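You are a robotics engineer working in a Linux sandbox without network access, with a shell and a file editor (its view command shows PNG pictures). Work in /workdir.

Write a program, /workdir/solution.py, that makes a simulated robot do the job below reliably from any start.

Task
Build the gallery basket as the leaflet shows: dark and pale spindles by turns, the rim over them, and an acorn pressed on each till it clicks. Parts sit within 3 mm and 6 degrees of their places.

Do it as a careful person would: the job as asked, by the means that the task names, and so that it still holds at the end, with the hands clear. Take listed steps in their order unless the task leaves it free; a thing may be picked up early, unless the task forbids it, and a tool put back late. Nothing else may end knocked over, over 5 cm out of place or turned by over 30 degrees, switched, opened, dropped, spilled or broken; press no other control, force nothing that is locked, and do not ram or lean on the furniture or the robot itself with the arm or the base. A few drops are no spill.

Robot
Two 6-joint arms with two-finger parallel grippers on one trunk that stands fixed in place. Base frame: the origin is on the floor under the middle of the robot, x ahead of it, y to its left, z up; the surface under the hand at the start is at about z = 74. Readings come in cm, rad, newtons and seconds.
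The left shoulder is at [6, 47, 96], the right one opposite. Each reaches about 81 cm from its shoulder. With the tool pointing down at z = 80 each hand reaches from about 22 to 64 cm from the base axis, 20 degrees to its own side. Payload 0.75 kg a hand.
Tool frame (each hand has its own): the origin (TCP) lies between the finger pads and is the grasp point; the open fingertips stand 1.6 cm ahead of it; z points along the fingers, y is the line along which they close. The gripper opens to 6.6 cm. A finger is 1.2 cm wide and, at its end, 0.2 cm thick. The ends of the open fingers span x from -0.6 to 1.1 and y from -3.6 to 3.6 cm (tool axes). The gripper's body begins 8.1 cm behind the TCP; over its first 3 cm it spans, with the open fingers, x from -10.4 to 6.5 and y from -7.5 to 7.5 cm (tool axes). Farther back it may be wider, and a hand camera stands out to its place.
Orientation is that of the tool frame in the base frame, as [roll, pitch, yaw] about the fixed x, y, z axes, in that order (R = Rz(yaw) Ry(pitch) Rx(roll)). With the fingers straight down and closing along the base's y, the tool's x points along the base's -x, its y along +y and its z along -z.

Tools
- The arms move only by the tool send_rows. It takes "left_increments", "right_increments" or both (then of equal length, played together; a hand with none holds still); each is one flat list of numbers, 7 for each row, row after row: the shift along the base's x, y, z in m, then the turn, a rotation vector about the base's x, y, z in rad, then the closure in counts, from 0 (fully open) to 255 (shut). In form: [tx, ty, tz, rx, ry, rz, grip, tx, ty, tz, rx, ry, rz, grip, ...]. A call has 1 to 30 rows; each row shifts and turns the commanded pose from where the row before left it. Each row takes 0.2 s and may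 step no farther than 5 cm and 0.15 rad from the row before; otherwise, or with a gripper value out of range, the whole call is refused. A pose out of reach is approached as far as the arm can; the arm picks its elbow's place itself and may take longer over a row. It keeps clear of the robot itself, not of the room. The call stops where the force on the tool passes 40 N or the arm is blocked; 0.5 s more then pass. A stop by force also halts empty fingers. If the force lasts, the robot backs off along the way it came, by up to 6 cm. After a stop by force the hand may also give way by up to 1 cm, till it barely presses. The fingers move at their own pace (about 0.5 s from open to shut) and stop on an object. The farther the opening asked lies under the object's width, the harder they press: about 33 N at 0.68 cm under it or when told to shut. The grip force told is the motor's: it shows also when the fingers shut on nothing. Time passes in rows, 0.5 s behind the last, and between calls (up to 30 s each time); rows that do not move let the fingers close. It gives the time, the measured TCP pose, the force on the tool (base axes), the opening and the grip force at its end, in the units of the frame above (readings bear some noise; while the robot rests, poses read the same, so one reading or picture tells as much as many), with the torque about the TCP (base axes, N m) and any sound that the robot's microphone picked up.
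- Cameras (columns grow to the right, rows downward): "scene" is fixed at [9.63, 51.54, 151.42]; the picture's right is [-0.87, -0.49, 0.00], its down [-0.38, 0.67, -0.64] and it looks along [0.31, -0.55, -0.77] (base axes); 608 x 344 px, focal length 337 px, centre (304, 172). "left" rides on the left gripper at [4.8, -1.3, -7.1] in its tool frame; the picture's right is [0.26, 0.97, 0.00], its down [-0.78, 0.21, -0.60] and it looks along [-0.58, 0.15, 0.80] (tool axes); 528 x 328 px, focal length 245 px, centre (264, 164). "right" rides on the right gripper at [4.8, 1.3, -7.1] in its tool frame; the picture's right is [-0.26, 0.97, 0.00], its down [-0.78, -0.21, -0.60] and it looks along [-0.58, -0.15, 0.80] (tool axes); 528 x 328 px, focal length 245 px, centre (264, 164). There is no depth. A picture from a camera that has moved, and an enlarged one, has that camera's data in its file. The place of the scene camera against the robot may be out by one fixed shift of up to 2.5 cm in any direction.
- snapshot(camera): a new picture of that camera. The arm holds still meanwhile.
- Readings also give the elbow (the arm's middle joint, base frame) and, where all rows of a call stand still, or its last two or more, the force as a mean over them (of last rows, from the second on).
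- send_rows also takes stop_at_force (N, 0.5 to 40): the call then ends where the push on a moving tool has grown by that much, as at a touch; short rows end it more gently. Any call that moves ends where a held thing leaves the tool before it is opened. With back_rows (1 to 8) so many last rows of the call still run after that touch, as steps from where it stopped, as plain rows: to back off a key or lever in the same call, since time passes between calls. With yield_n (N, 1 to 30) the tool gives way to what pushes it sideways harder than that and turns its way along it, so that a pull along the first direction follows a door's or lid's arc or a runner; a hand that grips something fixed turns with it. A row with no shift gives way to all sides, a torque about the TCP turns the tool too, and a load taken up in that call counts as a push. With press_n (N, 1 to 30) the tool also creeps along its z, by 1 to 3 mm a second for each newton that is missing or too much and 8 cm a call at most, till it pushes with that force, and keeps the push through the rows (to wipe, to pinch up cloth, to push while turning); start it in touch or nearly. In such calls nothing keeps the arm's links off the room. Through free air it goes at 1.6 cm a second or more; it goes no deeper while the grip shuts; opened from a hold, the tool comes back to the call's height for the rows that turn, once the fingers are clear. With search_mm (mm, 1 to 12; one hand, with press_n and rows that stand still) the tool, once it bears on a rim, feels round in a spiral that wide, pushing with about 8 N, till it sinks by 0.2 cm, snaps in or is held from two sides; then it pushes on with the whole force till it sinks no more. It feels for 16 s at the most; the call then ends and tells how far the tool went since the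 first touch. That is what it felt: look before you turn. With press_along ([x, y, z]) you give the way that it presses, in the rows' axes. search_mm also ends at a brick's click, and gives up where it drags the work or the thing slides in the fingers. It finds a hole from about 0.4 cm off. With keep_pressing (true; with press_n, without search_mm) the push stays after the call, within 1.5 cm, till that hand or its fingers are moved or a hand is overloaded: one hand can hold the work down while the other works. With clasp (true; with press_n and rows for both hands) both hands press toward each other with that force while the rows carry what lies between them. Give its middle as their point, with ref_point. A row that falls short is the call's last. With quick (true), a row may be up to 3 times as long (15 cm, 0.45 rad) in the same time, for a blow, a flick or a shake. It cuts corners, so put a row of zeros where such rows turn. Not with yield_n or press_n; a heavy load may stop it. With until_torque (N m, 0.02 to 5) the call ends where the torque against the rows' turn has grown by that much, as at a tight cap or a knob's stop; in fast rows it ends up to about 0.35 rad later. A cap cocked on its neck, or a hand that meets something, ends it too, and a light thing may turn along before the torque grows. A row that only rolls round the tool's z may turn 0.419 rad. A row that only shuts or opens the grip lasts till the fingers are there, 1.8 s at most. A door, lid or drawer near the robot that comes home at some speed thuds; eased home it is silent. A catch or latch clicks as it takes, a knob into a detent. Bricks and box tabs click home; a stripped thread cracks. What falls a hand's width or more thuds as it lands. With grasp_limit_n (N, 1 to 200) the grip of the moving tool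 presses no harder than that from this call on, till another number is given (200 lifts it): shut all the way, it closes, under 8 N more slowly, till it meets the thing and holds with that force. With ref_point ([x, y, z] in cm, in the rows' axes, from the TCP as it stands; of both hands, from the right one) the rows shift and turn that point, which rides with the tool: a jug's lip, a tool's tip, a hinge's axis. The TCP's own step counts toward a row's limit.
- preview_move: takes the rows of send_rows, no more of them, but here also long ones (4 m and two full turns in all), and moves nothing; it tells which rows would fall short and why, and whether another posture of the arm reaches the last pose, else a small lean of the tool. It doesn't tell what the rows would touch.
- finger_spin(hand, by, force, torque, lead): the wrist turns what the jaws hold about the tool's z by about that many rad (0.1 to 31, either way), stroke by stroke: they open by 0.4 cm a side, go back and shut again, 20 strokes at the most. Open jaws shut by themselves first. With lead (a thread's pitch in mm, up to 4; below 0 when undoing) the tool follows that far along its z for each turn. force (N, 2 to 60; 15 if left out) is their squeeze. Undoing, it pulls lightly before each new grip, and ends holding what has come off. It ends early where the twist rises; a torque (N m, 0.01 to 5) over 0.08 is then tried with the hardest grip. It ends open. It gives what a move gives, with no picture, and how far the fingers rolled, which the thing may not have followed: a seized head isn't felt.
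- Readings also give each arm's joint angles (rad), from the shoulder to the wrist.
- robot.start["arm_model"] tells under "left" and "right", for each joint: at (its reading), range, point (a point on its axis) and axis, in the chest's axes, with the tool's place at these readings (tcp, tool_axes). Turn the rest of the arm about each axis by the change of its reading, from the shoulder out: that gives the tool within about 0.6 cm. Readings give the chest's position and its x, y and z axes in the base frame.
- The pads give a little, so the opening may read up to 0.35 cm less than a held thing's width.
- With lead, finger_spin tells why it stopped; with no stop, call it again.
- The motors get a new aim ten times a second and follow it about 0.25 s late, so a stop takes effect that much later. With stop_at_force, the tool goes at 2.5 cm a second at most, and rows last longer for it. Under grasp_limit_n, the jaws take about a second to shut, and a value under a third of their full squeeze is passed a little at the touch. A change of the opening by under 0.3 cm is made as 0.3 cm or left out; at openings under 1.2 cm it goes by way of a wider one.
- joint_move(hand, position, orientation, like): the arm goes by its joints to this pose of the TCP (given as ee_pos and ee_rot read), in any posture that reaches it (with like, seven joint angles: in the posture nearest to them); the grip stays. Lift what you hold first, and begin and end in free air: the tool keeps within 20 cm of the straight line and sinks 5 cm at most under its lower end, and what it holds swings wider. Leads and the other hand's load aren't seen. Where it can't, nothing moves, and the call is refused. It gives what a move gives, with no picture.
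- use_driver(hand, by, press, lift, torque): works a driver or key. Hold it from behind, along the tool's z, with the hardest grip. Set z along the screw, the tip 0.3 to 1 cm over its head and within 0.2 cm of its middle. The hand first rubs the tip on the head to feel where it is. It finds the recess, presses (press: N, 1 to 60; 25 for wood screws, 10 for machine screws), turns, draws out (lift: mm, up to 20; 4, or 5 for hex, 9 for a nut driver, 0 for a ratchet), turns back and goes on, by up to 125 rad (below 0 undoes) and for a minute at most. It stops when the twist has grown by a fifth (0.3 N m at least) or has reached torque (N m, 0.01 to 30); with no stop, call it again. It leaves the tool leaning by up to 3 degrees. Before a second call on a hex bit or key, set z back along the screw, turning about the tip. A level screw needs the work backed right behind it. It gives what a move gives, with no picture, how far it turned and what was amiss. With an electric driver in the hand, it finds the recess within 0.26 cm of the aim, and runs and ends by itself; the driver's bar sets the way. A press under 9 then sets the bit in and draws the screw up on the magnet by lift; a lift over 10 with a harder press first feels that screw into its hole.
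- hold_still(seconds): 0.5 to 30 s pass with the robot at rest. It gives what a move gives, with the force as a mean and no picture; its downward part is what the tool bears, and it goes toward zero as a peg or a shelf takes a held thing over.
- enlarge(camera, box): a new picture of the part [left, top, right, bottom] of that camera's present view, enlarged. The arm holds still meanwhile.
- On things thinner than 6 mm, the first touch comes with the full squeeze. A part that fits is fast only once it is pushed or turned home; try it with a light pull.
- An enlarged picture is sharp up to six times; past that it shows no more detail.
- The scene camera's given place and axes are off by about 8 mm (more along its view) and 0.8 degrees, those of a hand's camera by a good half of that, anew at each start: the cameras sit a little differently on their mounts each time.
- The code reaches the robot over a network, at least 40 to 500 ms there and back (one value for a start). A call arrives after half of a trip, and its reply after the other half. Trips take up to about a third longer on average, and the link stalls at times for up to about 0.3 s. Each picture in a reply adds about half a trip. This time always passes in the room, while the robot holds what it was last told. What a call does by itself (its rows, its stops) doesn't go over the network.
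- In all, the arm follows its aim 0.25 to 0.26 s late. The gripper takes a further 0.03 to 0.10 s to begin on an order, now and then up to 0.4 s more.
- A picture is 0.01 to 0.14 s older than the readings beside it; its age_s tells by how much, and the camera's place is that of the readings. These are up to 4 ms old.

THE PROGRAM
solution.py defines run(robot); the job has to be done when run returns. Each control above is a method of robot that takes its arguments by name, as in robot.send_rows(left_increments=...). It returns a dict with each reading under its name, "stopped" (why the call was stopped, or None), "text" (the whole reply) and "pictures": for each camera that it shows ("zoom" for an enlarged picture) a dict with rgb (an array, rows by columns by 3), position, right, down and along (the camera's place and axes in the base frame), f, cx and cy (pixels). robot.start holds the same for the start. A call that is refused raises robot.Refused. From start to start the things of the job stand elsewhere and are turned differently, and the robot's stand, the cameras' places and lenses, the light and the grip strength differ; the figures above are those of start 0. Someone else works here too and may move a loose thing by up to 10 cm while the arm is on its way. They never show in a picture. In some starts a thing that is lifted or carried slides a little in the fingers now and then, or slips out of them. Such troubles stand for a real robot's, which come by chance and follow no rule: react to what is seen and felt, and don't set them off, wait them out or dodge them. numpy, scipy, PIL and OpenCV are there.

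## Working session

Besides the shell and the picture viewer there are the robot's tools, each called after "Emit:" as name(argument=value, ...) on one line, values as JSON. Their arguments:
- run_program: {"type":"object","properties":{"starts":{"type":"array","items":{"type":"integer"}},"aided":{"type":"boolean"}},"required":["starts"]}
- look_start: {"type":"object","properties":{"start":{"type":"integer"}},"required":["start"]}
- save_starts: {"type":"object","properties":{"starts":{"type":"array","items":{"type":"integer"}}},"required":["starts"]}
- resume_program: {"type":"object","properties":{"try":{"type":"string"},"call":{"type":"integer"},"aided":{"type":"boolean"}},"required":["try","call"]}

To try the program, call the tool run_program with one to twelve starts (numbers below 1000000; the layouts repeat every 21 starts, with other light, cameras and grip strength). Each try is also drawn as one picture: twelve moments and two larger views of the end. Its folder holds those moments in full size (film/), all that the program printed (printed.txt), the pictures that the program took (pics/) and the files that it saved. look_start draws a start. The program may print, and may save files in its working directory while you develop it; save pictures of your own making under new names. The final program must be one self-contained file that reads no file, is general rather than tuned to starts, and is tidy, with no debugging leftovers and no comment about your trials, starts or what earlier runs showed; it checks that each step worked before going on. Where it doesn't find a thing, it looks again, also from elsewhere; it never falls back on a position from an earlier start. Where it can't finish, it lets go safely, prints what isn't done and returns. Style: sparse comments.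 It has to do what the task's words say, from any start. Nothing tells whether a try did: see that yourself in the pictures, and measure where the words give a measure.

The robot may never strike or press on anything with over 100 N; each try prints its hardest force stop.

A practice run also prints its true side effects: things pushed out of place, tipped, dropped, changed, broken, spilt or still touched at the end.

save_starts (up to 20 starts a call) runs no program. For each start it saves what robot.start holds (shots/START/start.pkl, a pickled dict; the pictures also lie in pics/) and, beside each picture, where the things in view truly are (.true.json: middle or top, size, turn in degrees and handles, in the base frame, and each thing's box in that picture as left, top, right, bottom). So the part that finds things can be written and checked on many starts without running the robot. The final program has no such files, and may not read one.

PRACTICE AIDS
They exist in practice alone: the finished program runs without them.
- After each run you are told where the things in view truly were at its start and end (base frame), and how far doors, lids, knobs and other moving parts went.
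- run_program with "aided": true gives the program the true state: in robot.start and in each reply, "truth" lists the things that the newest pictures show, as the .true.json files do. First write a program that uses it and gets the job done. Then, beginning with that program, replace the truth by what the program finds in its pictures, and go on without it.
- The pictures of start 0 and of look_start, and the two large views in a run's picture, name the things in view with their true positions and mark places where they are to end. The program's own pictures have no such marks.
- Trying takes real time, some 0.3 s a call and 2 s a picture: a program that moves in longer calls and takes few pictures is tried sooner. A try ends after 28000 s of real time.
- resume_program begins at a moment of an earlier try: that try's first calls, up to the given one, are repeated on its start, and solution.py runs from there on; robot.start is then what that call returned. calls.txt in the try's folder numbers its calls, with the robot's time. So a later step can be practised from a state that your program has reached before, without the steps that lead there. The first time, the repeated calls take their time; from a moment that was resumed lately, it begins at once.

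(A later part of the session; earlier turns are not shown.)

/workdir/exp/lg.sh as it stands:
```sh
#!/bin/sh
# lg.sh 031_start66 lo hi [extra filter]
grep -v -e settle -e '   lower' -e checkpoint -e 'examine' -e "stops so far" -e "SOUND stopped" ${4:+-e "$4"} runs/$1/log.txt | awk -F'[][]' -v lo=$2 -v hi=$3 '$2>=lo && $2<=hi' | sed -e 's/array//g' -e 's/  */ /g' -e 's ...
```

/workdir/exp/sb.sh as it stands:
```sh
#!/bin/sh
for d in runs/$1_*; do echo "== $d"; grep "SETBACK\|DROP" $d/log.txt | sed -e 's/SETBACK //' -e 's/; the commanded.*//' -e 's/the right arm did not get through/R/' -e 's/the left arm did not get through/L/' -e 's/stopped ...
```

Emit:
run_program(starts=[63,65,73,74,84,86,88,93,94,96,98,101])

```text
start 63: the program ran to its end; ended at 1830 s after 1070 calls; force stops 0; side effects: none; picture: runs/034_start63/film.png
truly, at the start (base frame, cm): basket dish middle [45.2, -5.1, 74.9], turned -89.0 degrees; walnut spindle middle [59.2, -23.4, 79.6], turned 91.0 degrees; maple spindle middle [54.5, 33.0, 79.6], turned 85.0 degrees; walnut spindle middle [59.3, -28.4, 79.6], turned 91.0 degrees; maple spindle middle [54.1, 28.0, 79.6], turned 85.0 degrees; walnut spindle middle [59.4, -33.4, 79.6], turned 91.0 degrees; maple spindle middle [53.6, 23.0, 79.6], turned 85.0 degrees; walnut spindle middle [59.5, -38.4, 79.6], turned 91.0 degrees; maple spindle middle [53.2, 18.1, 79.6], turned 85.0 degrees; basket rim middle [37.6, 24.1, 74.6], turned 108.0 degrees; acorn finial middle [48.9, -34.6, 74.9], turned 158.0 degrees; acorn finial middle [41.2, -25.6, 74.9], turned -33.0 degrees; acorn finial middle [38.7, -33.4, 74.9], turned -76.0 degrees; acorn finial middle [29.6, -2.3, 74.9], turned 57.0 degrees; acorn finial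 middle [41.9, -38.7, 74.9], turned -132.0 degrees; acorn finial middle [51.5, -29.6, 74.9], turned 178.0 degrees
truly, at the end (base frame, cm): basket dish middle [36.5, -0.8, 74.9], turned -85.0 degrees; walnut spindle middle [41.5, 5.1, 79.4], turned 126.0 degrees; maple spindle middle [35.8, 6.9, 79.4], turned 51.0 degrees; walnut spindle middle [30.5, 4.2, 79.4], turned 137.0 degrees; walnut spindle middle [42.5, -5.9, 79.4], turned 127.0 degrees; maple spindle middle [44.3, -0.2, 79.4], turned 60.0 degrees; maple spindle middle [37.2, -8.6, 79.4], turned 43.0 degrees; basket rim middle [36.5, -0.9, 82.6], turned 50.0 degrees; acorn finial middle [35.8, 6.9, 84.4], turned 156.0 degrees; acorn finial middle [37.2, -8.6, 84.4], turned 145.0 degrees; acorn finial middle [28.7, -1.5, 84.4], turned 139.0 degrees; acorn finial middle [30.5, 4.2, 84.4], turned -75.0 degrees; acorn finial middle [44.3, -0.2, 84.4], turned 7.0 degrees; acorn finial middle [42.5, -5.9, 84.4], turned -77.0 degrees; acorn finial middle [31.5, -6.8, 84.4], turned -82.0 degrees; acorn finial middle [41.5, 5.1, 84.4], turned 25.0 degrees
seated [4, 4, 1, 8] unclicked 0 setbacks 0

start 65: the program ran to its end; ended at 1811 s after 1385 calls; force stops 0; side effects: none; picture: runs/034_start65/film.png
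truly, at the start (base frame, cm): basket dish middle [49.6, -3.7, 74.9], turned -91.0 degrees; walnut spindle middle [56.1, -19.0, 79.6], turned 94.0 degrees; maple spindle middle [60.6, 29.7, 79.6], turned 71.0 degrees; walnut spindle middle [56.5, -24.0, 79.6], turned 94.0 degrees; maple spindle middle [59.0, 25.0, 79.6], turned 71.0 degrees; walnut spindle middle [56.9, -28.9, 79.6], turned 94.0 degrees; maple spindle middle [57.3, 20.3, 79.6], turned 71.0 degrees; walnut spindle middle [57.3, -33.9, 79.6], turned 94.0 degrees; maple spindle middle [55.7, 15.6, 79.6], turned 71.0 degrees; basket rim middle [36.8, 20.2, 74.6], turned -178.0 degrees; acorn finial middle [62.6, -3.3, 74.9], turned -76.0 degrees; acorn finial middle [29.6, -13.3, 74.9], turned 46.0 degrees; acorn finial middle [48.5, -29.8, 74.9], turned -84.0 degrees; acorn finial middle [31.4, -2.0, 74.9], turned -139.0 degrees; acorn finial middle [62.9, -8.2, 74.9], turned 124.0 degrees; acorn finial middle [42.4, -16.1, 74.9], turned 51.0 degrees
truly, at the end (base frame, cm): basket dish middle [36.5, -1.3, 74.9], turned -94.0 degrees; walnut spindle middle [42.4, 3.8, 79.4], turned 129.0 degrees; maple spindle middle [37.1, 6.5, 79.5], turned 25.0 degrees; maple spindle middle [28.8, -0.7, 79.4], turned 30.0 degrees; walnut spindle middle [41.6, -7.2, 79.4], turned 122.0 degrees; maple spindle middle [44.3, -1.9, 79.5], turned 37.0 degrees; walnut spindle middle [30.6, -6.3, 79.4], turned 142.0 degrees; maple spindle middle [35.9, -9.1, 79.4], turned 39.0 degrees; basket rim middle [36.5, -1.3, 82.6], turned 176.0 degrees; acorn finial middle [37.1, 6.5, 84.4], turned -143.0 degrees; acorn finial middle [30.6, -6.3, 84.4], turned 102.0 degrees; acorn finial middle [35.9, -9.1, 84.4], turned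 4.0 degrees; acorn finial middle [42.4, 3.8, 84.4], turned 25.0 degrees; acorn finial middle [44.3, -1.9, 84.4], turned 3.0 degrees; acorn finial middle [41.6, -7.2, 84.4], turned -45.0 degrees; drive disc middle [43.0, -61.5, 74.4], turned -90.0 degrees
seated [4, 4, 1, 8] unclicked 0 setbacks 1

start 73: the program ran to its end; ended at 2201 s after 1316 calls; force stops 0; side effects: none; picture: runs/034_start73/film.png
truly, at the start (base frame, cm): basket dish middle [53.6, 5.9, 74.9], turned -90.0 degrees; walnut spindle middle [50.8, -9.5, 79.6], turned 99.0 degrees; maple spindle middle [62.6, 39.2, 79.6], turned 85.0 degrees; walnut spindle middle [51.6, -14.5, 79.6], turned 99.0 degrees; maple spindle middle [62.2, 34.2, 79.6], turned 85.0 degrees; walnut spindle middle [52.4, -19.4, 79.6], turned 99.0 degrees; maple spindle middle [61.8, 29.2, 79.6], turned 85.0 degrees; walnut spindle middle [53.2, -24.3, 79.6], turned 99.0 degrees; maple spindle middle [61.4, 24.3, 79.6], turned 85.0 degrees; basket rim middle [44.0, 36.3, 74.6], turned 168.0 degrees; acorn finial middle [66.6, 12.4, 74.9], turned 158.0 degrees; acorn finial middle [47.6, -32.9, 74.9], turned -33.0 degrees; acorn finial middle [67.0, -32.7, 74.9], turned 32.0 degrees; acorn finial middle [38.5, 10.4, 74.9], turned 156.0 degrees; acorn finial middle [40.6, -11.6, 74.9], turned 145.0 degrees; acorn finial middle [44.5, -18.8, 74.9], turned 133.0 degrees
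truly, at the end (base frame, cm): basket dish middle [41.9, 1.7, 74.9], turned -93.0 degrees; maple spindle middle [42.3, 9.5, 79.4], turned 55.0 degrees; walnut spindle middle [36.1, -3.5, 79.4], turned 129.0 degrees; maple spindle middle [49.7, 1.3, 79.4], turned 53.0 degrees; walnut spindle middle [47.7, 6.9, 79.5], turned 117.0 degrees; maple spindle middle [41.6, -6.1, 79.4], turned 26.0 degrees; basket rim middle [41.9, 1.7, 82.6], turned 87.0 degrees; acorn finial middle [42.3, 9.5, 84.4], turned 49.0 degrees; acorn finial middle [41.6, -6.1, 84.4], turned -42.0 degrees; acorn finial middle [49.7, 1.3, 84.4], turned -147.0 degrees; acorn finial middle [36.7, 7.5, 84.4], turned -117.0 degrees; acorn finial middle [36.1, -3.5, 84.4], turned 99.0 degrees; acorn finial middle [34.1, 2.1, 84.4], turned -14.0 degrees; acorn finial middle [47.2, -4.1, 84.4], turned 10.0 degrees; acorn finial middle [47.7, 6.9, 84.4], turned -150.0 degrees; drive disc middle [48.0, -51.5, 74.4], turned -90.0 degrees
seated [4, 4, 1, 8] unclicked 0 setbacks 2

start 74: the program ran to its end; ended at 1488 s after 1122 calls; force stops 0; side effects: none; picture: runs/034_start74/film.png
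truly, at the start (base frame, cm): basket dish middle [44.4, 12.1, 74.9], turned -92.0 degrees; walnut spindle middle [46.6, -2.5, 79.6], turned 111.0 degrees; maple spindle middle [51.2, 43.1, 79.6], turned 87.0 degrees; walnut spindle middle [48.4, -7.2, 79.6], turned 111.0 degrees; maple spindle middle [50.9, 38.1, 79.6], turned 87.0 degrees; walnut spindle middle [50.1, -11.8, 79.6], turned 111.0 degrees; maple spindle middle [50.7, 33.1, 79.6], turned 87.0 degrees; walnut spindle middle [51.9, -16.5, 79.6], turned 111.0 degrees; maple spindle middle [50.4, 28.1, 79.6], turned 87.0 degrees; basket rim middle [33.3, 42.2, 74.6], turned -92.0 degrees; acorn finial middle [63.0, -9.2, 74.9], turned 95.0 degrees; acorn finial middle [39.8, 27.3, 74.9], turned -68.0 degrees; acorn finial middle [40.2, -18.1, 74.9], turned -79.0 degrees; acorn finial middle [28.7, 8.6, 74.9], turned -154.0 degrees; acorn finial middle [35.6, -11.1, 74.9], turned -96.0 degrees; acorn finial middle [33.6, -5.1, 74.9], turned 122.0 degrees
truly, at the end (base frame, cm): basket dish middle [31.1, 0.3, 74.9], turned -126.0 degrees; walnut spindle middle [29.9, 8.0, 79.4], turned 130.0 degrees; maple spindle middle [24.8, 4.9, 79.4], turned 40.0 degrees; walnut spindle middle [38.8, 1.5, 79.4], turned 125.0 degrees; maple spindle middle [35.7, 6.6, 79.4], turned 40.0 degrees; walnut spindle middle [23.4, -0.9, 79.4], turned 70.0 degrees; walnut spindle middle [32.3, -7.4, 79.4], turned 130.0 degrees; maple spindle middle [37.4, -4.3, 79.4], turned 42.0 degrees; basket rim middle [31.1, 0.3, 82.6], turned -126.0 degrees; acorn finial middle [38.8, 1.5, 84.4], turned 133.0 degrees; acorn finial middle [29.9, 8.0, 84.4], turned -125.0 degrees; acorn finial middle [23.4, -0.9, 84.4], turned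 56.0 degrees; acorn finial middle [35.7, 6.6, 84.4], turned -8.0 degrees; acorn finial middle [24.8, 4.9, 84.4], turned -96.0 degrees; acorn finial middle [32.3, -7.4, 84.4], turned 12.0 degrees; acorn finial middle [26.5, -6.0, 84.4], turned 109.0 degrees
seated [4, 4, 1, 8] unclicked 0 setbacks 1

start 84: the program ran to its end; ended at 1612 s after 1180 calls; force stops 0; side effects: none; picture: runs/034_start84/film.png
truly, at the start (base frame, cm): basket dish middle [45.2, -5.1, 74.9], turned -89.0 degrees; walnut spindle middle [59.2, -23.4, 79.6], turned 91.0 degrees; maple spindle middle [54.5, 33.0, 79.6], turned 85.0 degrees; walnut spindle middle [59.3, -28.4, 79.6], turned 91.0 degrees; maple spindle middle [54.1, 28.0, 79.6], turned 85.0 degrees; walnut spindle middle [59.4, -33.4, 79.6], turned 91.0 degrees; maple spindle middle [53.6, 23.0, 79.6], turned 85.0 degrees; walnut spindle middle [59.5, -38.4, 79.6], turned 91.0 degrees; maple spindle middle [53.2, 18.1, 79.6], turned 85.0 degrees; basket rim middle [37.6, 24.1, 74.6], turned 108.0 degrees; acorn finial middle [48.9, -34.6, 74.9], turned 158.0 degrees; acorn finial middle [41.2, -25.6, 74.9], turned -33.0 degrees; acorn finial middle [38.7, -33.4, 74.9], turned -76.0 degrees; acorn finial middle [29.6, -2.3, 74.9], turned 57.0 degrees; acorn finial middle [41.9, -38.7, 74.9], turned -132.0 degrees; acorn finial middle [51.5, -29.6, 74.9], turned 178.0 degrees
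truly, at the end (base frame, cm): basket dish middle [36.4, -1.1, 74.9], turned -87.0 degrees; walnut spindle middle [41.5, 4.8, 79.4], turned 126.0 degrees; maple spindle middle [35.9, 6.7, 79.4], turned 45.0 degrees; walnut spindle middle [30.5, 4.1, 79.4], turned 135.0 degrees; maple spindle middle [28.6, -1.5, 79.4], turned 38.0 degrees; walnut spindle middle [42.2, -6.2, 79.4], turned 128.0 degrees; maple spindle middle [44.2, -0.6, 79.4], turned 59.0 degrees; maple spindle middle [36.9, -8.8, 79.4], turned 43.0 degrees; basket rim middle [36.4, -1.0, 82.6], turned 49.0 degrees; acorn finial middle [44.2, -0.6, 84.4], turned -35.0 degrees; acorn finial middle [31.2, -6.9, 84.4], turned 44.0 degrees; acorn finial middle [28.6, -1.5, 84.4], turned 131.0 degrees; acorn finial middle [30.5, 4.1, 84.4], turned -76.0 degrees; acorn finial middle [35.9, 6.7, 84.4], turned -24.0 degrees; acorn finial middle [42.2, -6.2, 84.4], turned 124.0 degrees; acorn finial middle [36.9, -8.8, 84.4], turned -66.0 degrees
seated [4, 4, 1, 8] unclicked 0 setbacks 1

start 86: the program ran to its end; ended at 1863 s after 1262 calls; force stops 0; side effects: none; picture: runs/034_start86/film.png
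truly, at the start (base frame, cm): basket dish middle [49.6, -3.7, 74.9], turned -91.0 degrees; walnut spindle middle [56.1, -19.0, 79.6], turned 94.0 degrees; maple spindle middle [60.6, 29.7, 79.6], turned 71.0 degrees; walnut spindle middle [56.5, -24.0, 79.6], turned 94.0 degrees; maple spindle middle [59.0, 25.0, 79.6], turned 71.0 degrees; walnut spindle middle [56.9, -28.9, 79.6], turned 94.0 degrees; maple spindle middle [57.3, 20.3, 79.6], turned 71.0 degrees; walnut spindle middle [57.3, -33.9, 79.6], turned 94.0 degrees; maple spindle middle [55.7, 15.6, 79.6], turned 71.0 degrees; basket rim middle [36.8, 20.2, 74.6], turned -178.0 degrees; acorn finial middle [62.6, -3.3, 74.9], turned -76.0 degrees; acorn finial middle [29.6, -13.3, 74.9], turned 46.0 degrees; acorn finial middle [48.5, -29.8, 74.9], turned -84.0 degrees; acorn finial middle [31.4, -2.0, 74.9], turned -139.0 degrees; acorn finial middle [62.9, -8.2, 74.9], turned 124.0 degrees; acorn finial middle [42.4, -16.1, 74.9], turned 51.0 degrees
truly, at the end (base frame, cm): basket dish middle [37.4, -1.5, 74.9], turned -89.0 degrees; walnut spindle middle [42.9, 4.0, 79.5], turned 119.0 degrees; maple spindle middle [37.3, 6.3, 79.5], turned 29.0 degrees; walnut spindle middle [43.0, -7.0, 79.4], turned 132.0 degrees; maple spindle middle [45.2, -1.4, 79.4], turned 44.0 degrees; basket rim middle [37.4, -1.5, 82.6], turned -179.0 degrees; acorn finial middle [37.3, 6.3, 84.4], turned -154.0 degrees; acorn finial middle [45.2, -1.4, 84.4], turned 21.0 degrees; acorn finial middle [43.0, -7.0, 84.4], turned 1.0 degrees; acorn finial middle [42.9, 4.0, 84.4], turned 27.0 degrees; drive disc middle [43.0, -61.5, 74.4], turned -90.0 degrees; mill spring middle [40.0, -69.5, 74.9], turned -90.0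 degrees; mill head middle [54.0, -64.5, 76.0], turned -90.0 degrees
seated [4, 4, 1, 8] unclicked 0 setbacks 1

start 88: the program ran to its end; ended at 1635 s after 1142 calls; force stops 0; side effects: none; picture: runs/034_start88/film.png
truly, at the start (base frame, cm): basket dish middle [49.0, 6.5, 74.9], turned -90.0 degrees; walnut spindle middle [60.7, -7.1, 79.6], turned 87.0 degrees; maple spindle middle [57.1, 35.9, 79.6], turned 114.0 degrees; walnut spindle middle [60.4, -12.1, 79.6], turned 87.0 degrees; maple spindle middle [59.1, 31.3, 79.6], turned 114.0 degrees; walnut spindle middle [60.2, -17.1, 79.6], turned 87.0 degrees; maple spindle middle [61.1, 26.7, 79.6], turned 114.0 degrees; walnut spindle middle [59.9, -22.1, 79.6], turned 87.0 degrees; maple spindle middle [63.1, 22.1, 79.6], turned 114.0 degrees; basket rim middle [41.3, 33.4, 74.6], turned 106.0 degrees; acorn finial middle [73.0, -24.0, 74.9], turned -78.0 degrees; acorn finial middle [64.2, 8.9, 74.9], turned 175.0 degrees; acorn finial middle [32.1, 14.6, 74.9], turned -136.0 degrees; acorn finial middle [45.2, 18.8, 74.9], turned 145.0 degrees; acorn finial middle [27.2, 14.6, 74.9], turned -171.0 degrees; acorn finial middle [35.5, -1.7, 74.9], turned -21.0 degrees
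truly, at the end (base frame, cm): basket dish middle [37.5, -0.6, 74.9], turned -90.0 degrees; walnut spindle middle [43.0, 4.8, 79.4], turned 106.0 degrees; maple spindle middle [37.5, 7.1, 79.4], turned 74.0 degrees; walnut spindle middle [32.0, 4.9, 79.4], turned 116.0 degrees; maple spindle middle [45.3, -0.7, 79.4], turned 84.0 degrees; walnut spindle middle [32.0, -6.1, 79.4], turned 120.0 degrees; basket rim middle [37.5, -0.6, 82.6], turned 90.0 degrees; acorn finial middle [43.0, -6.2, 84.4], turned 54.0 degrees; acorn finial middle [32.0, 4.9, 84.4], turned -81.0 degrees; acorn finial middle [45.3, -0.7, 84.4], turned 123.0 degrees; acorn finial middle [37.5, 7.1, 84.4], turned 76.0 degrees; acorn finial middle [43.0, 4.8, 84.4], turned -108.0 degrees; acorn finial middle [32.0, -6.1, 84.4], turned 106.0 degrees; acorn finial middle [29.7, -0.6, 84.4], turned 18.0 degrees; acorn finial middle [37.5, -8.4, 84.4], turned 66.0 degrees; drive disc middle [43.0, -51.5, 74.4], turned -90.0 degrees
seated [4, 4, 1, 8] unclicked 0 setbacks 0

start 93: the program ran to its end; ended at 2687 s after 1451 calls; force stops 0; side effects: none; picture: runs/034_start93/film.png
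truly, at the start (base frame, cm): basket dish middle [45.7, 13.8, 74.9], turned -172.0 degrees; walnut spindle middle [56.7, -5.0, 79.6], turned 83.0 degrees; maple spindle middle [57.3, 44.2, 79.6], turned 95.0 degrees; walnut spindle middle [56.2, -10.0, 79.6], turned 83.0 degrees; maple spindle middle [57.8, 39.2, 79.6], turned 95.0 degrees; walnut spindle middle [55.6, -15.0, 79.6], turned 83.0 degrees; maple spindle middle [58.3, 34.3, 79.6], turned 95.0 degrees; walnut spindle middle [55.0, -19.9, 79.6], turned 83.0 degrees; maple spindle middle [58.8, 29.3, 79.6], turned 95.0 degrees; basket rim middle [43.3, 38.9, 74.6], turned -96.0 degrees; acorn finial middle [63.3, -3.4, 74.9], turned -57.0 degrees; acorn finial middle [44.1, -17.9, 74.9], turned -89.0 degrees; acorn finial middle [68.8, -30.9, 74.9], turned 51.0 degrees; acorn finial middle [52.5, -28.7, 74.9], turned -94.0 degrees; acorn finial middle [37.7, -13.5, 74.9], turned 58.0 degrees; acorn finial middle [34.7, -32.9, 74.9], turned -109.0 degrees
truly, at the end (base frame, cm): basket dish middle [41.4, -0.9, 74.9], turned 179.0 degrees; walnut spindle middle [47.0, 4.5, 79.4], turned 92.0 degrees; maple spindle middle [49.2, -1.0, 79.5], turned 47.0 degrees; maple spindle middle [41.5, 6.9, 79.4], turned 55.0 degrees; walnut spindle middle [35.8, -6.3, 79.4], turned 100.0 degrees; maple spindle middle [41.2, -8.7, 79.4], turned 44.0 degrees; basket rim middle [41.4, -0.9, 82.6], turned 179.0 degrees; acorn finial middle [36.0, 4.7, 84.4], turned -50.0 degrees; acorn finial middle [35.8, -6.3, 84.4], turned 72.0 degrees; acorn finial middle [47.0, 4.5, 84.4], turned 179.0 degrees; acorn finial middle [41.2, -8.7, 84.4], turned 151.0 degrees; acorn finial middle [41.5, 6.9, 84.4], turned -10.0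 degrees; acorn finial middle [46.8, -6.5, 84.4], turned 130.0 degrees; acorn finial middle [49.1, -1.0, 84.4], turned 0.0 degrees; acorn finial middle [33.6, -0.8, 84.4], turned 60.0 degrees; mill spring middle [45.0, -54.5, 74.9], turned -90.0 degrees
seated [4, 4, 1, 8] unclicked 0 setbacks 6

start 94: the program ran to its end; ended at 2037 s after 1207 calls; force stops 0; side effects: none; picture: runs/034_start94/film.png
truly, at the start (base frame, cm): basket dish middle [53.6, 5.9, 74.9], turned -90.0 degrees; walnut spindle middle [50.8, -9.5, 79.6], turned 99.0 degrees; maple spindle middle [62.6, 39.2, 79.6], turned 85.0 degrees; walnut spindle middle [51.6, -14.5, 79.6], turned 99.0 degrees; maple spindle middle [62.2, 34.2, 79.6], turned 85.0 degrees; walnut spindle middle [52.4, -19.4, 79.6], turned 99.0 degrees; maple spindle middle [61.8, 29.2, 79.6], turned 85.0 degrees; walnut spindle middle [53.2, -24.3, 79.6], turned 99.0 degrees; maple spindle middle [61.4, 24.3, 79.6], turned 85.0 degrees; basket rim middle [44.0, 36.3, 74.6], turned 168.0 degrees; acorn finial middle [66.6, 12.4, 74.9], turned 158.0 degrees; acorn finial middle [47.6, -32.9, 74.9], turned -33.0 degrees; acorn finial middle [67.0, -32.7, 74.9], turned 32.0 degrees; acorn finial middle [38.5, 10.4, 74.9], turned 156.0 degrees; acorn finial middle [40.6, -11.6, 74.9], turned 145.0 degrees; acorn finial middle [44.5, -18.8, 74.9], turned 133.0 degrees
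truly, at the end (base frame, cm): basket dish middle [41.8, 0.9, 74.9], turned -95.0 degrees; walnut spindle middle [36.7, 6.9, 79.4], turned 123.0 degrees; maple spindle middle [42.4, 8.7, 79.4], turned 58.0 degrees; walnut spindle middle [46.8, -5.0, 79.4], turned 105.0 degrees; maple spindle middle [34.0, 1.6, 79.5], turned 44.0 degrees; walnut spindle middle [47.7, 6.0, 79.5], turned 131.0 degrees; maple spindle middle [41.1, -6.9, 79.5], turned 36.0 degrees; basket rim middle [41.8, 0.9, 82.6], turned 85.0 degrees; acorn finial middle [42.4, 8.7, 84.4], turned 28.0 degrees; acorn finial middle [41.1, -6.9, 84.4], turned -26.0 degrees; acorn finial middle [46.8, -5.0, 84.4], turned -58.0 degrees; acorn finial middle [36.7, 6.9, 84.4], turned -127.0 degrees; acorn finial middle [35.8, -4.1, 84.4], turned 109.0 degrees; acorn finial middle [34.0, 1.6, 84.4], turned 165.0 degrees; acorn finial middle [49.5, 0.3, 84.4], turned -179.0 degrees; acorn finial middle [47.7, 6.0, 84.4], turned 152.0 degrees
seated [4, 4, 1, 8] unclicked 0 setbacks 0

start 96: the program ran to its end; ended at 1417 s after 1075 calls; force stops 0; side effects: none; picture: runs/034_start96/film.png
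truly, at the start (base frame, cm): basket dish middle [40.5, 13.8, 74.9], turned 88.0 degrees; walnut spindle middle [51.9, -14.5, 79.6], turned 108.0 degrees; maple spindle middle [56.5, 37.2, 79.6], turned 94.0 degrees; walnut spindle middle [53.4, -19.3, 79.6], turned 108.0 degrees; maple spindle middle [56.9, 32.3, 79.6], turned 94.0 degrees; walnut spindle middle [54.9, -24.1, 79.6], turned 108.0 degrees; maple spindle middle [57.3, 27.3, 79.6], turned 94.0 degrees; walnut spindle middle [56.4, -28.8, 79.6], turned 108.0 degrees; maple spindle middle [57.6, 22.3, 79.6], turned 94.0 degrees; basket rim middle [37.3, 34.4, 74.6], turned 178.0 degrees; acorn finial middle [57.0, 5.0, 74.9], turned -41.0 degrees; acorn finial middle [60.0, 10.8, 74.9], turned 131.0 degrees; acorn finial middle [31.9, -4.0, 74.9], turned -77.0 degrees; acorn finial middle [43.7, -10.1, 74.9], turned 77.0 degrees; acorn finial middle [36.2, -26.6, 74.9], turned 176.0 degrees; acorn finial middle [32.6, -12.4, 74.9], turned -36.0 degrees
truly, at the end (base frame, cm): basket dish middle [37.5, -0.7, 74.9], turned 83.0 degrees; walnut spindle middle [43.6, 4.1, 79.4], turned 122.0 degrees; maple spindle middle [38.4, 7.1, 79.4], turned 55.0 degrees; walnut spindle middle [32.6, 5.4, 79.4], turned 139.0 degrees; walnut spindle middle [42.3, -6.8, 79.4], turned 130.0 degrees; maple spindle middle [45.2, -1.6, 79.5], turned 62.0 degrees; walnut spindle middle [31.3, -5.5, 79.4], turned 152.0 degrees; maple spindle middle [36.5, -8.4, 79.4], turned 54.0 degrees; basket rim middle [37.4, -0.7, 82.6], turned 173.0 degrees; acorn finial middle [43.6, 4.1, 84.4], turned -4.0 degrees; acorn finial middle [32.6, 5.4, 84.4], turned -151.0 degrees; acorn finial middle [31.3, -5.5, 84.4], turned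 -12.0 degrees; acorn finial middle [38.4, 7.1, 84.4], turned -5.0 degrees; acorn finial middle [29.7, 0.3, 84.4], turned 108.0 degrees; acorn finial middle [36.5, -8.4, 84.4], turned 126.0 degrees; acorn finial middle [42.3, -6.8, 84.4], turned 2.0 degrees
seated [4, 4, 1, 8] unclicked 0 setbacks 1

start 98: the program ran to its end; ended at 1670 s after 1163 calls; force stops 0; side effects: none; picture: runs/034_start98/film.png
truly, at the start (base frame, cm): basket dish middle [57.1, 10.6, 74.9], turned -90.0 degrees; walnut spindle middle [60.8, -5.1, 79.6], turned 85.0 degrees; maple spindle middle [61.4, 43.6, 79.6], turned 83.0 degrees; walnut spindle middle [60.3, -10.1, 79.6], turned 85.0 degrees; maple spindle middle [60.8, 38.6, 79.6], turned 83.0 degrees; walnut spindle middle [59.9, -15.1, 79.6], turned 85.0 degrees; maple spindle middle [60.2, 33.6, 79.6], turned 83.0 degrees; walnut spindle middle [59.4, -20.0, 79.6], turned 85.0 degrees; maple spindle middle [59.6, 28.7, 79.6], turned 83.0 degrees; basket rim middle [43.3, 43.0, 74.6], turned -171.0 degrees; acorn finial middle [51.4, 23.9, 74.9], turned -107.0 degrees; acorn finial middle [67.2, -15.4, 74.9], turned -98.0 degrees; acorn finial middle [46.5, 28.1, 74.9], turned 34.0 degrees; acorn finial middle [37.7, 10.5, 74.9], turned 141.0 degrees; acorn finial middle [37.3, -13.9, 74.9], turned 26.0 degrees; acorn finial middle [47.4, -9.8, 74.9], turned 29.0 degrees
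truly, at the end (base frame, cm): basket dish middle [41.4, -1.0, 74.9], turned -96.0 degrees; walnut spindle middle [47.5, 3.8, 79.4], turned 91.0 degrees; maple spindle middle [49.2, -1.9, 79.4], turned 35.0 degrees; walnut spindle middle [36.6, 5.1, 79.4], turned 108.0 degrees; maple spindle middle [42.3, 6.7, 79.4], turned 42.0 degrees; walnut spindle middle [46.3, -7.1, 79.4], turned 83.0 degrees; walnut spindle middle [35.4, -5.9, 79.4], turned 109.0 degrees; maple spindle middle [40.6, -8.8, 79.4], turned 49.0 degrees; basket rim middle [41.5, -1.0, 82.6], turned 84.0 degrees; acorn finial middle [42.3, 6.7, 84.4], turned -119.0 degrees; acorn finial middle [46.3, -7.1, 84.4], turned -49.0 degrees; acorn finial middle [36.6, 5.1, 84.4], turned -132.0 degrees; acorn finial middle [47.5, 3.8, 84.4], turned -13.0 degrees; acorn finial middle [35.4, -5.9, 84.4], turned 127.0 degrees; acorn finial middle [49.2, -1.9, 84.4], turned 135.0 degrees; acorn finial middle [40.6, -8.8, 84.4], turned -87.0 degrees
seated [4, 4, 1, 8] unclicked 0 setbacks 1

start 101: the program ran to its end; ended at 2054 s after 1168 calls; force stops 0; side effects: none; picture: runs/034_start101/film.png
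truly, at the start (base frame, cm): basket dish middle [48.3, 1.5, 74.9], turned 0.0 degrees; walnut spindle middle [57.3, -18.1, 79.6], turned 101.0 degrees; maple spindle middle [56.8, 30.8, 79.6], turned 90.0 degrees; walnut spindle middle [58.2, -23.0, 79.6], turned 101.0 degrees; maple spindle middle [56.8, 25.8, 79.6], turned 90.0 degrees; walnut spindle middle [59.2, -27.9, 79.6], turned 101.0 degrees; maple spindle middle [56.9, 20.8, 79.6], turned 90.0 degrees; walnut spindle middle [60.1, -32.8, 79.6], turned 101.0 degrees; maple spindle middle [56.9, 15.8, 79.6], turned 90.0 degrees; basket rim middle [40.4, 28.4, 74.6], turned -60.0 degrees; acorn finial middle [40.9, -12.0, 74.9], turned -18.0 degrees; acorn finial middle [49.8, -21.1, 74.9], turned 74.0 degrees; acorn finial middle [42.6, -46.5, 74.9], turned -128.0 degrees; acorn finial middle [32.7, 5.4, 74.9], turned 7.0 degrees; acorn finial middle [49.7, -11.5, 74.9], turned -177.0 degrees; acorn finial middle [61.2, -9.1, 74.9], turned -129.0 degrees
truly, at the end (base frame, cm): basket dish middle [37.0, -0.7, 74.9], turned -2.0 degrees; walnut spindle middle [42.7, 4.7, 79.5], turned 130.0 degrees; maple spindle middle [37.2, 7.1, 79.4], turned 54.0 degrees; walnut spindle middle [31.7, 5.0, 79.4], turned 142.0 degrees; maple spindle middle [29.2, -0.4, 79.4], turned 43.0 degrees; walnut spindle middle [42.3, -6.4, 79.4], turned 136.0 degrees; maple spindle middle [44.7, -0.9, 79.4], turned 64.0 degrees; maple spindle middle [36.7, -8.5, 79.5], turned 54.0 degrees; basket rim middle [37.0, -0.7, 82.6], turned -47.0 degrees; acorn finial middle [31.2, -6.0, 84.4], turned 111.0 degrees; acorn finial middle [42.7, 4.7, 84.4], turned 57.0 degrees; acorn finial middle [37.2, 7.1, 84.4], turned 52.0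 degrees; acorn finial middle [31.7, 5.0, 84.4], turned 9.0 degrees; acorn finial middle [44.7, -0.9, 84.4], turned -18.0 degrees; acorn finial middle [42.3, -6.4, 84.4], turned -41.0 degrees; acorn finial middle [29.2, -0.4, 84.4], turned 8.0 degrees
seated [4, 4, 1, 8] unclicked 0 setbacks 0
```

```bash
cd /workdir; cp -r src tmp/src_034; exp/sb.sh 034; python3 exp/tops.py 034 | head -12 | cut -c1-200; grep -h "sweep" runs/034_*/log.txt | cut -c1-120; grep -h "rim at" runs/034_*/log.txt | tr -s ' ' | tr '\n' ';'; grep -c "heard.*pop" runs/034_*/log.txt | tr '\n' ' '; python3 exp/ent.py 034 | cut -c1-22
```

```text
== runs/034_start101
== runs/034_start63
== runs/034_start65
[136] the dish part is not where it was
== runs/034_start73
[573] the rim part is not where it was
[1235] R: : the held thing left the tool
== runs/034_start74
[644] the acorn part is not where it was
== runs/034_start84
[669] the acorn part is not where it was
== runs/034_start86
[190] the acorn part cannot be taken where it lies
== runs/034_start88
== runs/034_start93
[119] the acorn part is not where it was
[153] the acorn part cannot be taken where it lies
[1155] R: : the held thing left the tool
[1316] L: : the held thing left the tool
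== runs/034_start94
== runs/034_start96
[768] an acorn did not click
== runs/034_start98
[753] the acorn part is not where it was
lean 0.0 click/slid/stuck [69, 0, 16]
lean 0.1 click/slid/stuck [5, 0, 1]
lean 0.2 click/slid/stuck [2, 0, 1]
lean 0.3 click/slid/stuck [2, 0, 0]
[]
[]
[220] sweep 2
[220]   sweep right [ 0.56  0.44 -0.7 ] [-3.09  3.93  0.  ] 0.05560705513808761
[190] sweep 0
[850] sweep 7
[850]   sweep right [ 0.56  0.44 -0.7 ] [-3.09  3.93  0.  ] 0.04685971312109127
[189] sweep 5
[189]   sweep right [ 0.71  0.1  -0.7 ] [ 0.67 -4.95 -0.  ] 0.08274643906040913
[153] sweep 0
[294] sweep 2
[294]   sweep right [ 0.57  0.44 -0.7 ] [-3.06  3.95  0.  ] 0.07869244842660406
[518] rim at [-0.1 0.05 0.05 0. 0.01 0.01];[469] rim at [ 0.08 -0. 0.05 0.01 0. -0.79];[612] rim at [ 0.03 -0.21 0.23 0.01 0.01 0. ];[638] rim at [-0.14 0.36 0.13 0. 0.01 -1.59];[461] rim at [-0.08 0.04 0.18 0.01 0. -0.78];[498] rim at [-0.02 -0. -0.05 0.01 0. -0.8 ];[496] rim at [-0.04 0.07 -0.01 -0. 0. 0.01];[517] rim at [-0.09 -0.02 0.09 -0.02 -0. 0.04];[560] rim at [-0.04 -0.1 -0.02 0.01 0.01 -1.59];[537] rim at [-0.19 0.24 0.1 -0. 0.02 -1.59];[503] rim at [-0.2 0.12 0.03 0. -0. 0.03];[548] rim at [ 0.15 0.13 0.04 0.01 0.02 -1.58];runs/034_start101/log.txt:0 runs/034_start63/log.txt:0 runs/034_start65/log.txt:0 runs/034_start73/log.txt:0 runs/034_start74/log.txt:0 runs/034_start84/log.txt:0 runs/034_start86/log.txt:0 runs/034_start88/log.txt:0 runs/034_start93/log.txt:0 runs/034_start94/log.txt:0 runs/034_start96/log.txt:0 runs/034_start98/log.txt:0 sp direct 89 hover [-0
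sp wiggled 7 hover [-0
sp missed 7 hover [-0.
rim direct 11 hover [-
rim wiggled 1 hover [-
acorn direct 89 hover 
acorn wiggled 7 hover 
acorn missed 1 hover [
```

View /workdir/runs/034_start74/film.png

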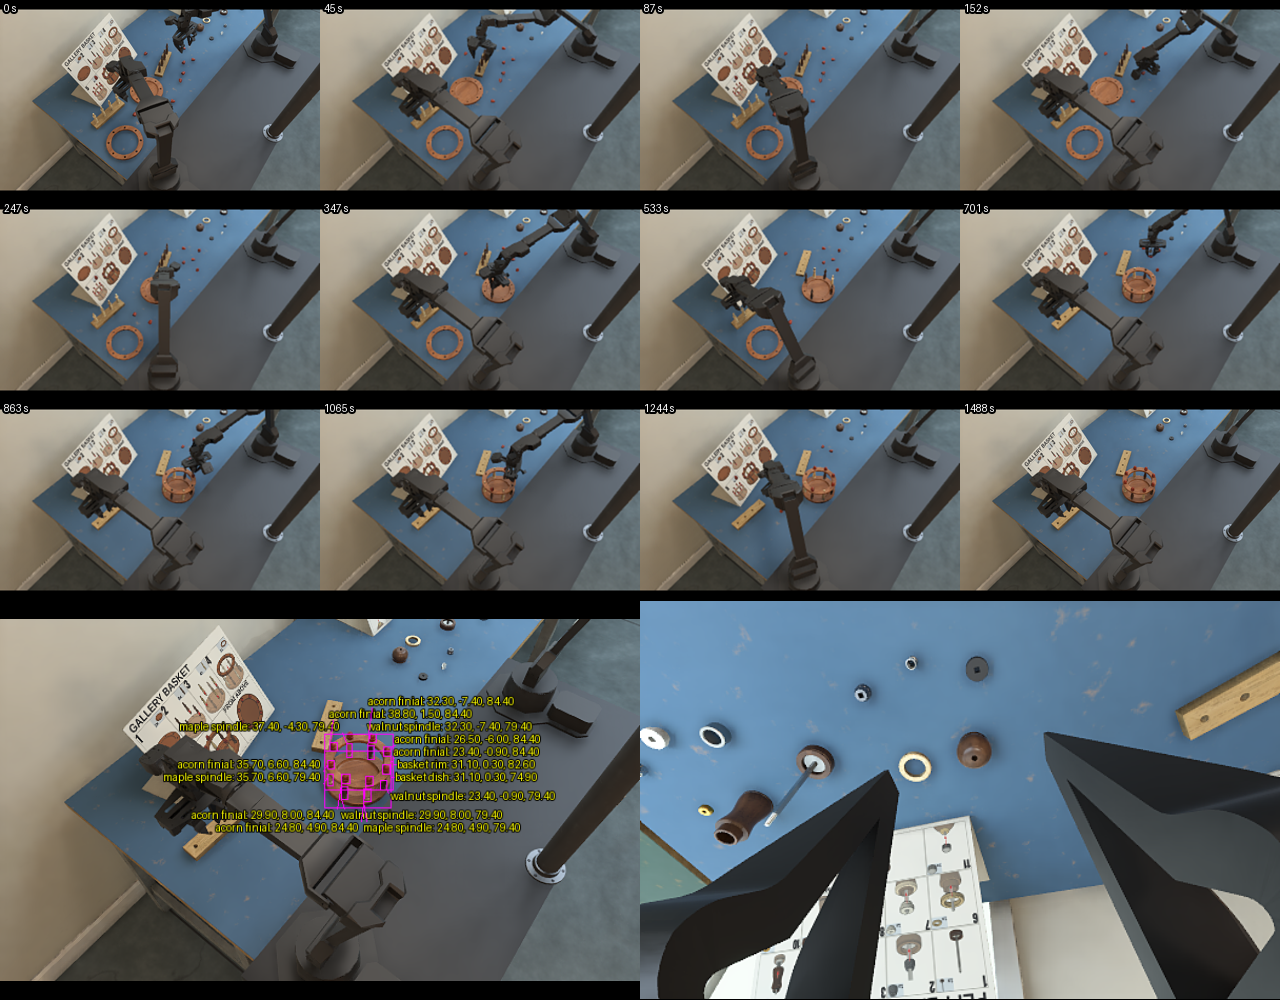

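```bash
cd /workdir; exp/lg.sh 034_start73 1225 1260 | head -20; echo; exp/lg.sh 034_start93 1145 1175 | head -14; echo; exp/lg.sh 034_start93 1305 1335 | head -14; echo; exp/lg.sh 034_start96 750 785 | head -16; echo; exp/lg.sh 034_start93 100 320 "\(in hand\|basket\|hover\|entered\|seated\|check\|at grip\|refit\)" | head -40
```

```text
[1226] basket [ 0.04 -0. -0.03 -0. 0. 0. ] share 0.80 n 251 doubt 0.016
[1235] STOP stopped in row 1 (right hand): the held thing left the tool
[1235] SOUND heard snap
[1235] SETBACK the right arm did not get through: stopped in row 1 (right hand): the held thing left the tool
[1239] refit acorn [ 0.01 -0. -0.03 0. -0. 0. ] share 0.97 n 117
[1239] plan acorn [ 44.95 -42.08 74.86] [0.99 0.14 0.01] cost 0.85 ('right', ([-0.63, -0.09, -0.77]), ([ 42., -30., 74.]))
[1242] refit acorn [-0.02 -0.05 -0.04 -0. 0.01 -0. ] share 0.99 n 132
[1244] refit acorn [ 0.04 0.03 0.01 -0. 0.01 0. ] share 0.99 n 133
[1247] at grip [-0.13 -0.04 0.05 0. 0. -0.01]
[1248] gripped 1.66

[1145] in hand [-0.21 -0.02 0.07 0.02 -0.16 -0. ] shares [0.89] 71
[1145] unclicked at [0.12 0.14 0.28] [-0.12 -0.11 0.99]
[1149] check acorn [ 0.2 0.13 -0.03 0.01 -0.01 -0. ] share 0.59 n 79
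[1151] basket [ 0.2 0.06 -0.01 0. -0. 0. ] share 0.80 n 153 doubt 0.024
[1155] STOP stopped in row 1 (right hand): the held thing left the tool
[1155] SETBACK the right arm did not get through: stopped in row 1 (right hand): the held thing left the tool
[1158] basket [-0.17 0.02 -0.18 -0. 0.01 -0. ] share 0.83 n 194 doubt 0.043
[1172] STOP stopped in row 1 (right hand): the held thing left the tool
[1172] SETBACK the right arm did not get through: stopped in row 1 (right hand): the held thing left the tool

[1306] basket [-0. 0.05 -0.01 -0.01 0. 0. ] share 0.68 n 136 doubt 0.045
[1315] on top left [-0. -0.01 -1. ] [-0.08 -0.02 -0.04]
[1316] STOP stopped in row 1 (left hand): the held thing left the tool
[1316] SETBACK the left arm did not get through: stopped in row 1 (left hand): the held thing left the tool
[1317] STOP stopped in row 3 (left hand): the held thing left the tool
[1317] SETBACK the left arm did not get through: stopped in row 3 (left hand): the held thing left the tool
[1321] basket [ 0.04 0.08 0.12 0. -0. -0. ] share 0.77 n 119 doubt 0.029
[1330] on top left [ 0. 0.01 -1. ] [-0. -0.02 -0.27]
[1331] SOUND heard snap
[1331] push 10 [-0.26 0.19 -0.49] [ 6.86 -7.44 14.22] 1.29

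[761] on top right [ 0.01 0. -1. ] [0.1 0.11 0.19]
[762] push 10 [-0.14 -0.21 -0.22] [1.95 3.09 4.89] 1.14
[763] push 14 [-0.19 -0.18 -0.47] [ 4.13 8.84 12.77] 1.29
[764] push 18 [-0.2 -0.17 -0.49] [ 1.17 1.77 13.49] 1.29
[765] push 22 [-0.26 -0.15 -0.53] [-1.18 -2.94 14.59] 1.32
[768] SETBACK an acorn did not click
[770] basket [-0.14 0.03 -0.02 -0. -0. 0.01] share 0.76 n 134 doubt 0.025
[775] on top right [-0.01 -0. -1. ] [-0.08 -0.18 -0.15]
[776] push 10 [-0.06 -0.02 -0.25] [-1.13 -2.54 12.74] 1.29
[777] SOUND heard snap
[777] push 14 [-0.05 -0.01 -0.36] [-1.97 -3.3 15.5 ] 1.32
[784] refit acorn [-0. -0. -0.01 -0.01 0.01 0. ] share 0.98 n 129
[784] plan acorn [46.27 29.81 74.17] [0.02 0.02 1. ] cost 0.27 ('left', ([-0.11, 0.01, -0.99]), ([32.76, 5.35, 83.26]))

[102] gripped 1.67
[116] plan acorn [ 36.68 -14.39 74.9 ] [0.52 0.85 0.01] cost 4.00 None
[116] plan acorn [ 36.68 -14.39 74.9 ] [0.52 0.85 0.01] cost 0.01 ('right', ([ 0. , 0.01, -1. ]), ([ 38.93, -30.53, 74.94]))
[119] SETBACK the acorn part is not where it was
[151] search acorn [[59.2, -25.2, 74.0, 0.0, 0.0, 1.0], [52.0, -28.4, 74.0, 0.0, 0.0, 1.0], [68.4, -30.8, 74.0, 0.0, 0.0, 1.0], [40.0, -24.0, 74.0, 0.0, 0.0, 1.0], [44.0,
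[153] plan acorn [62.06 -2.44 74.95] [ 0.54 -0.84 0. ] cost 4.00 None
[153] plan acorn [62.06 -2.44 74.95] [ 0.54 -0.84 0. ] cost 4.00 None
[153] sweep 0
[153] plan acorn [62.06 -2.44 74.95] [ 0.54 -0.84 0. ] cost inf None
[153] SETBACK the acorn part cannot be taken where it lies
[156] plan acorn [32.83 -8.02 75.08] [ 0.11 0.98 -0.18] cost 4.00 None
[156] plan acorn [32.83 -8.02 75.08] [ 0.11 0.98 -0.18] cost 0.05 ('right', ([-0.05, -0.18, -0.98]), ([ 38.93, -30.53, 74.94]))
[166] gripped 1.67
[175] plan acorn [62.06 -2.44 74.95] [ 0.54 -0.84 0. ] cost inf None
[189] tow left floor 1.022290547619835 [ 0.25 -0.3 -0.92] [ 0.19 -0.34 -0.92]
[228] towed [41.21 -0.75 74. ] [40.5 -1. 74. ]
[228] plan acorn [62.06 -2.44 74.95] [ 0.54 -0.84 0. ] cost inf None
[228] plan dark [56.5 -5. 74.9] [0. 0. 1.] cost 0.34 ('right', ([ 0.37, 0.31, -0.88]), ([46.91, 4.5 , 74.7 ]))
[240] gripped 0.67
[259] plan acorn [62.06 -2.44 74.95] [ 0.54 -0.84 0. ] cost inf None
[259] plan dark [55.94 -9.97 74.9 ] [0. 0. 1.] cost 0.16 ('right', ([ 0.23, 0.19, -0.96]), ([35.96, 4.98, 74.72]))
[270] gripped 0.65
[289] plan acorn [62.06 -2.44 74.95] [ 0.54 -0.84 0. ] cost 1.73 ('right', ([ 0.54, 0.34, -0.77]), ([62.06, -2.44, 74.95]))
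[294] plan acorn [62.06 -2.37 74.9 ] [ 0.54 -0.84 -0. ] cost 4.00 None
[294] plan acorn [62.06 -2.37 74.9 ] [ 0.54 -0.84 -0. ] cost 4.00 None
[294] sweep 2
[294] sweep right [ 0.57 0.44 -0.7 ] [-3.06 3.95 0. ] 0.07869244842660406
[308] plan acorn [59.49 1.12 74.74] [ 0.53 -0.85 0.01] cost 2.10 ('left', ([ 0.4 , -0.64, -0.65]), ([59.49, 1.12, 74.74]))
[313] plan acorn [59.4 1.49 74.81] [ 0.6 -0.8 -0. ] cost 4.00 None
[313] plan acorn [59.4 1.49 74.81] [ 0.6 -0.8 -0. ] cost 2.56 ('left', ([ 0.36, -0.67, -0.65]), ([38.99, 21.36, 74.94]))
```

```bash
cd /workdir; awk -F'[][]' '$2>=1132 && $2<=1195' runs/034_start93/log.txt | sed -e 's/  */ /g' | cut -c1-110 | grep -v "examine\|stops so far\|checkpoint" | head -70; python3 exp/show.py 3 0.9 034s93:1145,1149,1151,1158,1176,1180
```

```text
[1132] basket [ 0.03 -0.05 0.01 -0. 0. 0.01] share 0.79 n 173 doubt 0.026
[1134] in hand [-0.11 0.01 0.1 -0.01 -0.03 0. ] shares [0.89] 81
[1135] settle [0.05 0.03 0.59] [-0.01 0.01 -0. ]
[1136] settle [ 0.14 -0.07 0.22] [-0. 0.01 -0. ]
[1137] settle [ 0.06 -0.11 -0.14] [-0. 0.01 -0. ]
[1138] settle [-0.04 -0.08 -0.18] [-0. 0.01 -0. ]
[1138] hover [-0.09 -0.13 0.22]
[1139] lower [-0. 0.14 0.54] lag 0.02 F [-13.1 -12.8 1. ]
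[1140] lower [0.02 0.12 0.23] lag 0.01 F [3.9 4. 5.2]
[1141] lower [0.05 0.16 0.04] lag 0.12 F [8. 6.8 8.2]
[1141] entered 0
[1142] lower [0.09 0.2 0.2 ] lag 0.27 F [ 9. 8.9 11.4]
[1143] lower [0.04 0.07 0.18] lag 0.38 F [ 7.1 7.5 10.7]
[1145] in hand [-0.21 -0.02 0.07 0.02 -0.16 -0. ] shares [0.89] 71
[1145] unclicked at [0.12 0.14 0.28] [-0.12 -0.11 0.99]
[1149] check acorn [ 0.2 0.13 -0.03 0.01 -0.01 -0. ] share 0.59 n 79
[1151] basket [ 0.2 0.06 -0.01 0. -0. 0. ] share 0.80 n 153 doubt 0.024
[1153] settle [-0.21 -0.18 -1. ] [ 0.01 -0. -0. ]
[1154] settle [-0.24 -0.2 -0.8 ] [ 0.02 -0.01 -0.01]
[1155] STOP stopped in row 1 (right hand): the held thing left the tool; the commanded pose is now the measure
[1155] SETBACK the right arm did not get through: stopped in row 1 (right hand): the held thing left the tool;
[1158] basket [-0.17 0.02 -0.18 -0. 0.01 -0. ] share 0.83 n 194 doubt 0.043
[1160] settle [-1.01 -1.09 -1.4 ] [ 0.02 -0.02 -0. ]
[1161] settle [ 0.18 -0.03 2.08] [-0.02 0.03 0.01]
[1162] settle [0.26 0.13 0.94] [-0.01 0.01 0. ]
[1163] settle [0.05 0.2 0.41] [-0.01 0.01 -0. ]
[1164] settle [-0.09 0.09 -0.13] [ 0. 0.01 -0. ]
[1165] settle [-0.17 -0.07 -0.52] [ 0. 0. -0.]
[1166] settle [-0.07 -0.07 0.07] [ 0. 0. -0.]
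[1167] lower [0.06 0.07 0.85] lag 0.08 F [-14. -13.3 -2. ]
[1168] lower [0.13 0.05 0.57] lag 0.10 F [4.3 5.5 2.5]
[1169] lower [0.13 0.01 0.33] lag 0.16 F [4.7 4.8 3.6]
[1170] lower [0.21 0.12 0.19] lag 0.32 F [8.7 9.2 8. ]
[1171] lower [0.01 0.05 0.12] lag 0.43 F [1.2 0.1 6.6]
[1172] STOP stopped in row 1 (right hand): the held thing left the tool; the commanded pose is now the measure
[1172] SETBACK the right arm did not get through: stopped in row 1 (right hand): the held thing left the tool;
[1176] refit acorn [ 0.01 0.01 0.01 -0.01 0.02 -0. ] share 0.99 n 130
[1176] plan acorn [ 42.85 -34.47 74.93] [ 0.93 0.32 -0.17] cost 4.00 None
[1176] plan acorn [ 42.85 -34.47 74.93] [ 0.93 0.32 -0.17] cost 0.07 ('right', array([-0.17, -0.03, -0.98]), a
[1178] settle [-0.09 0.04 0.51] [-0.01 -0.02 -0.01]
[1179] refit acorn [ 0.03 0.04 -0. -0. 0.01 -0. ] share 0.96 n 147
[1180] settle [-0.02 0.02 0.27] [-0. 0.01 -0.01]
[1181] refit acorn [-0.03 -0.01 0.03 0. -0. -0. ] share 0.97 n 156
[1183] settle [-0.24 -0.04 0.11] [ 0. -0. -0.]
[1184] settle [-0.36 -0.08 -0.11] [ 0. -0.01 -0. ]
[1185] settle [-0.21 -0.02 -0.24] [ 0. -0.01 -0. ]
[1185] settle [-0.16 -0.01 0.23] [ 0. -0.01 -0. ]
[1186] settle [-0.15 -0.03 -0.12] [ 0. -0.01 0. ]
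[1186] at grip [-0.13 -0.02 -0.09 -0. 0.01 -0. ]
[1187] gripped 1.67
[1190] settle [0.14 0.12 0.92] [-0. 0.02 -0.01]
[1191] settle [-0.3 0.04 -0.09] [-0. 0. -0.01]
[1192] settle [-0.42 -0.07 -0.35] [-0. -0. -0.01]
[1193] lower [-0.16 -0.13 -0.18] lag 0.00 F [-7.5 -2.4 2.1]
```

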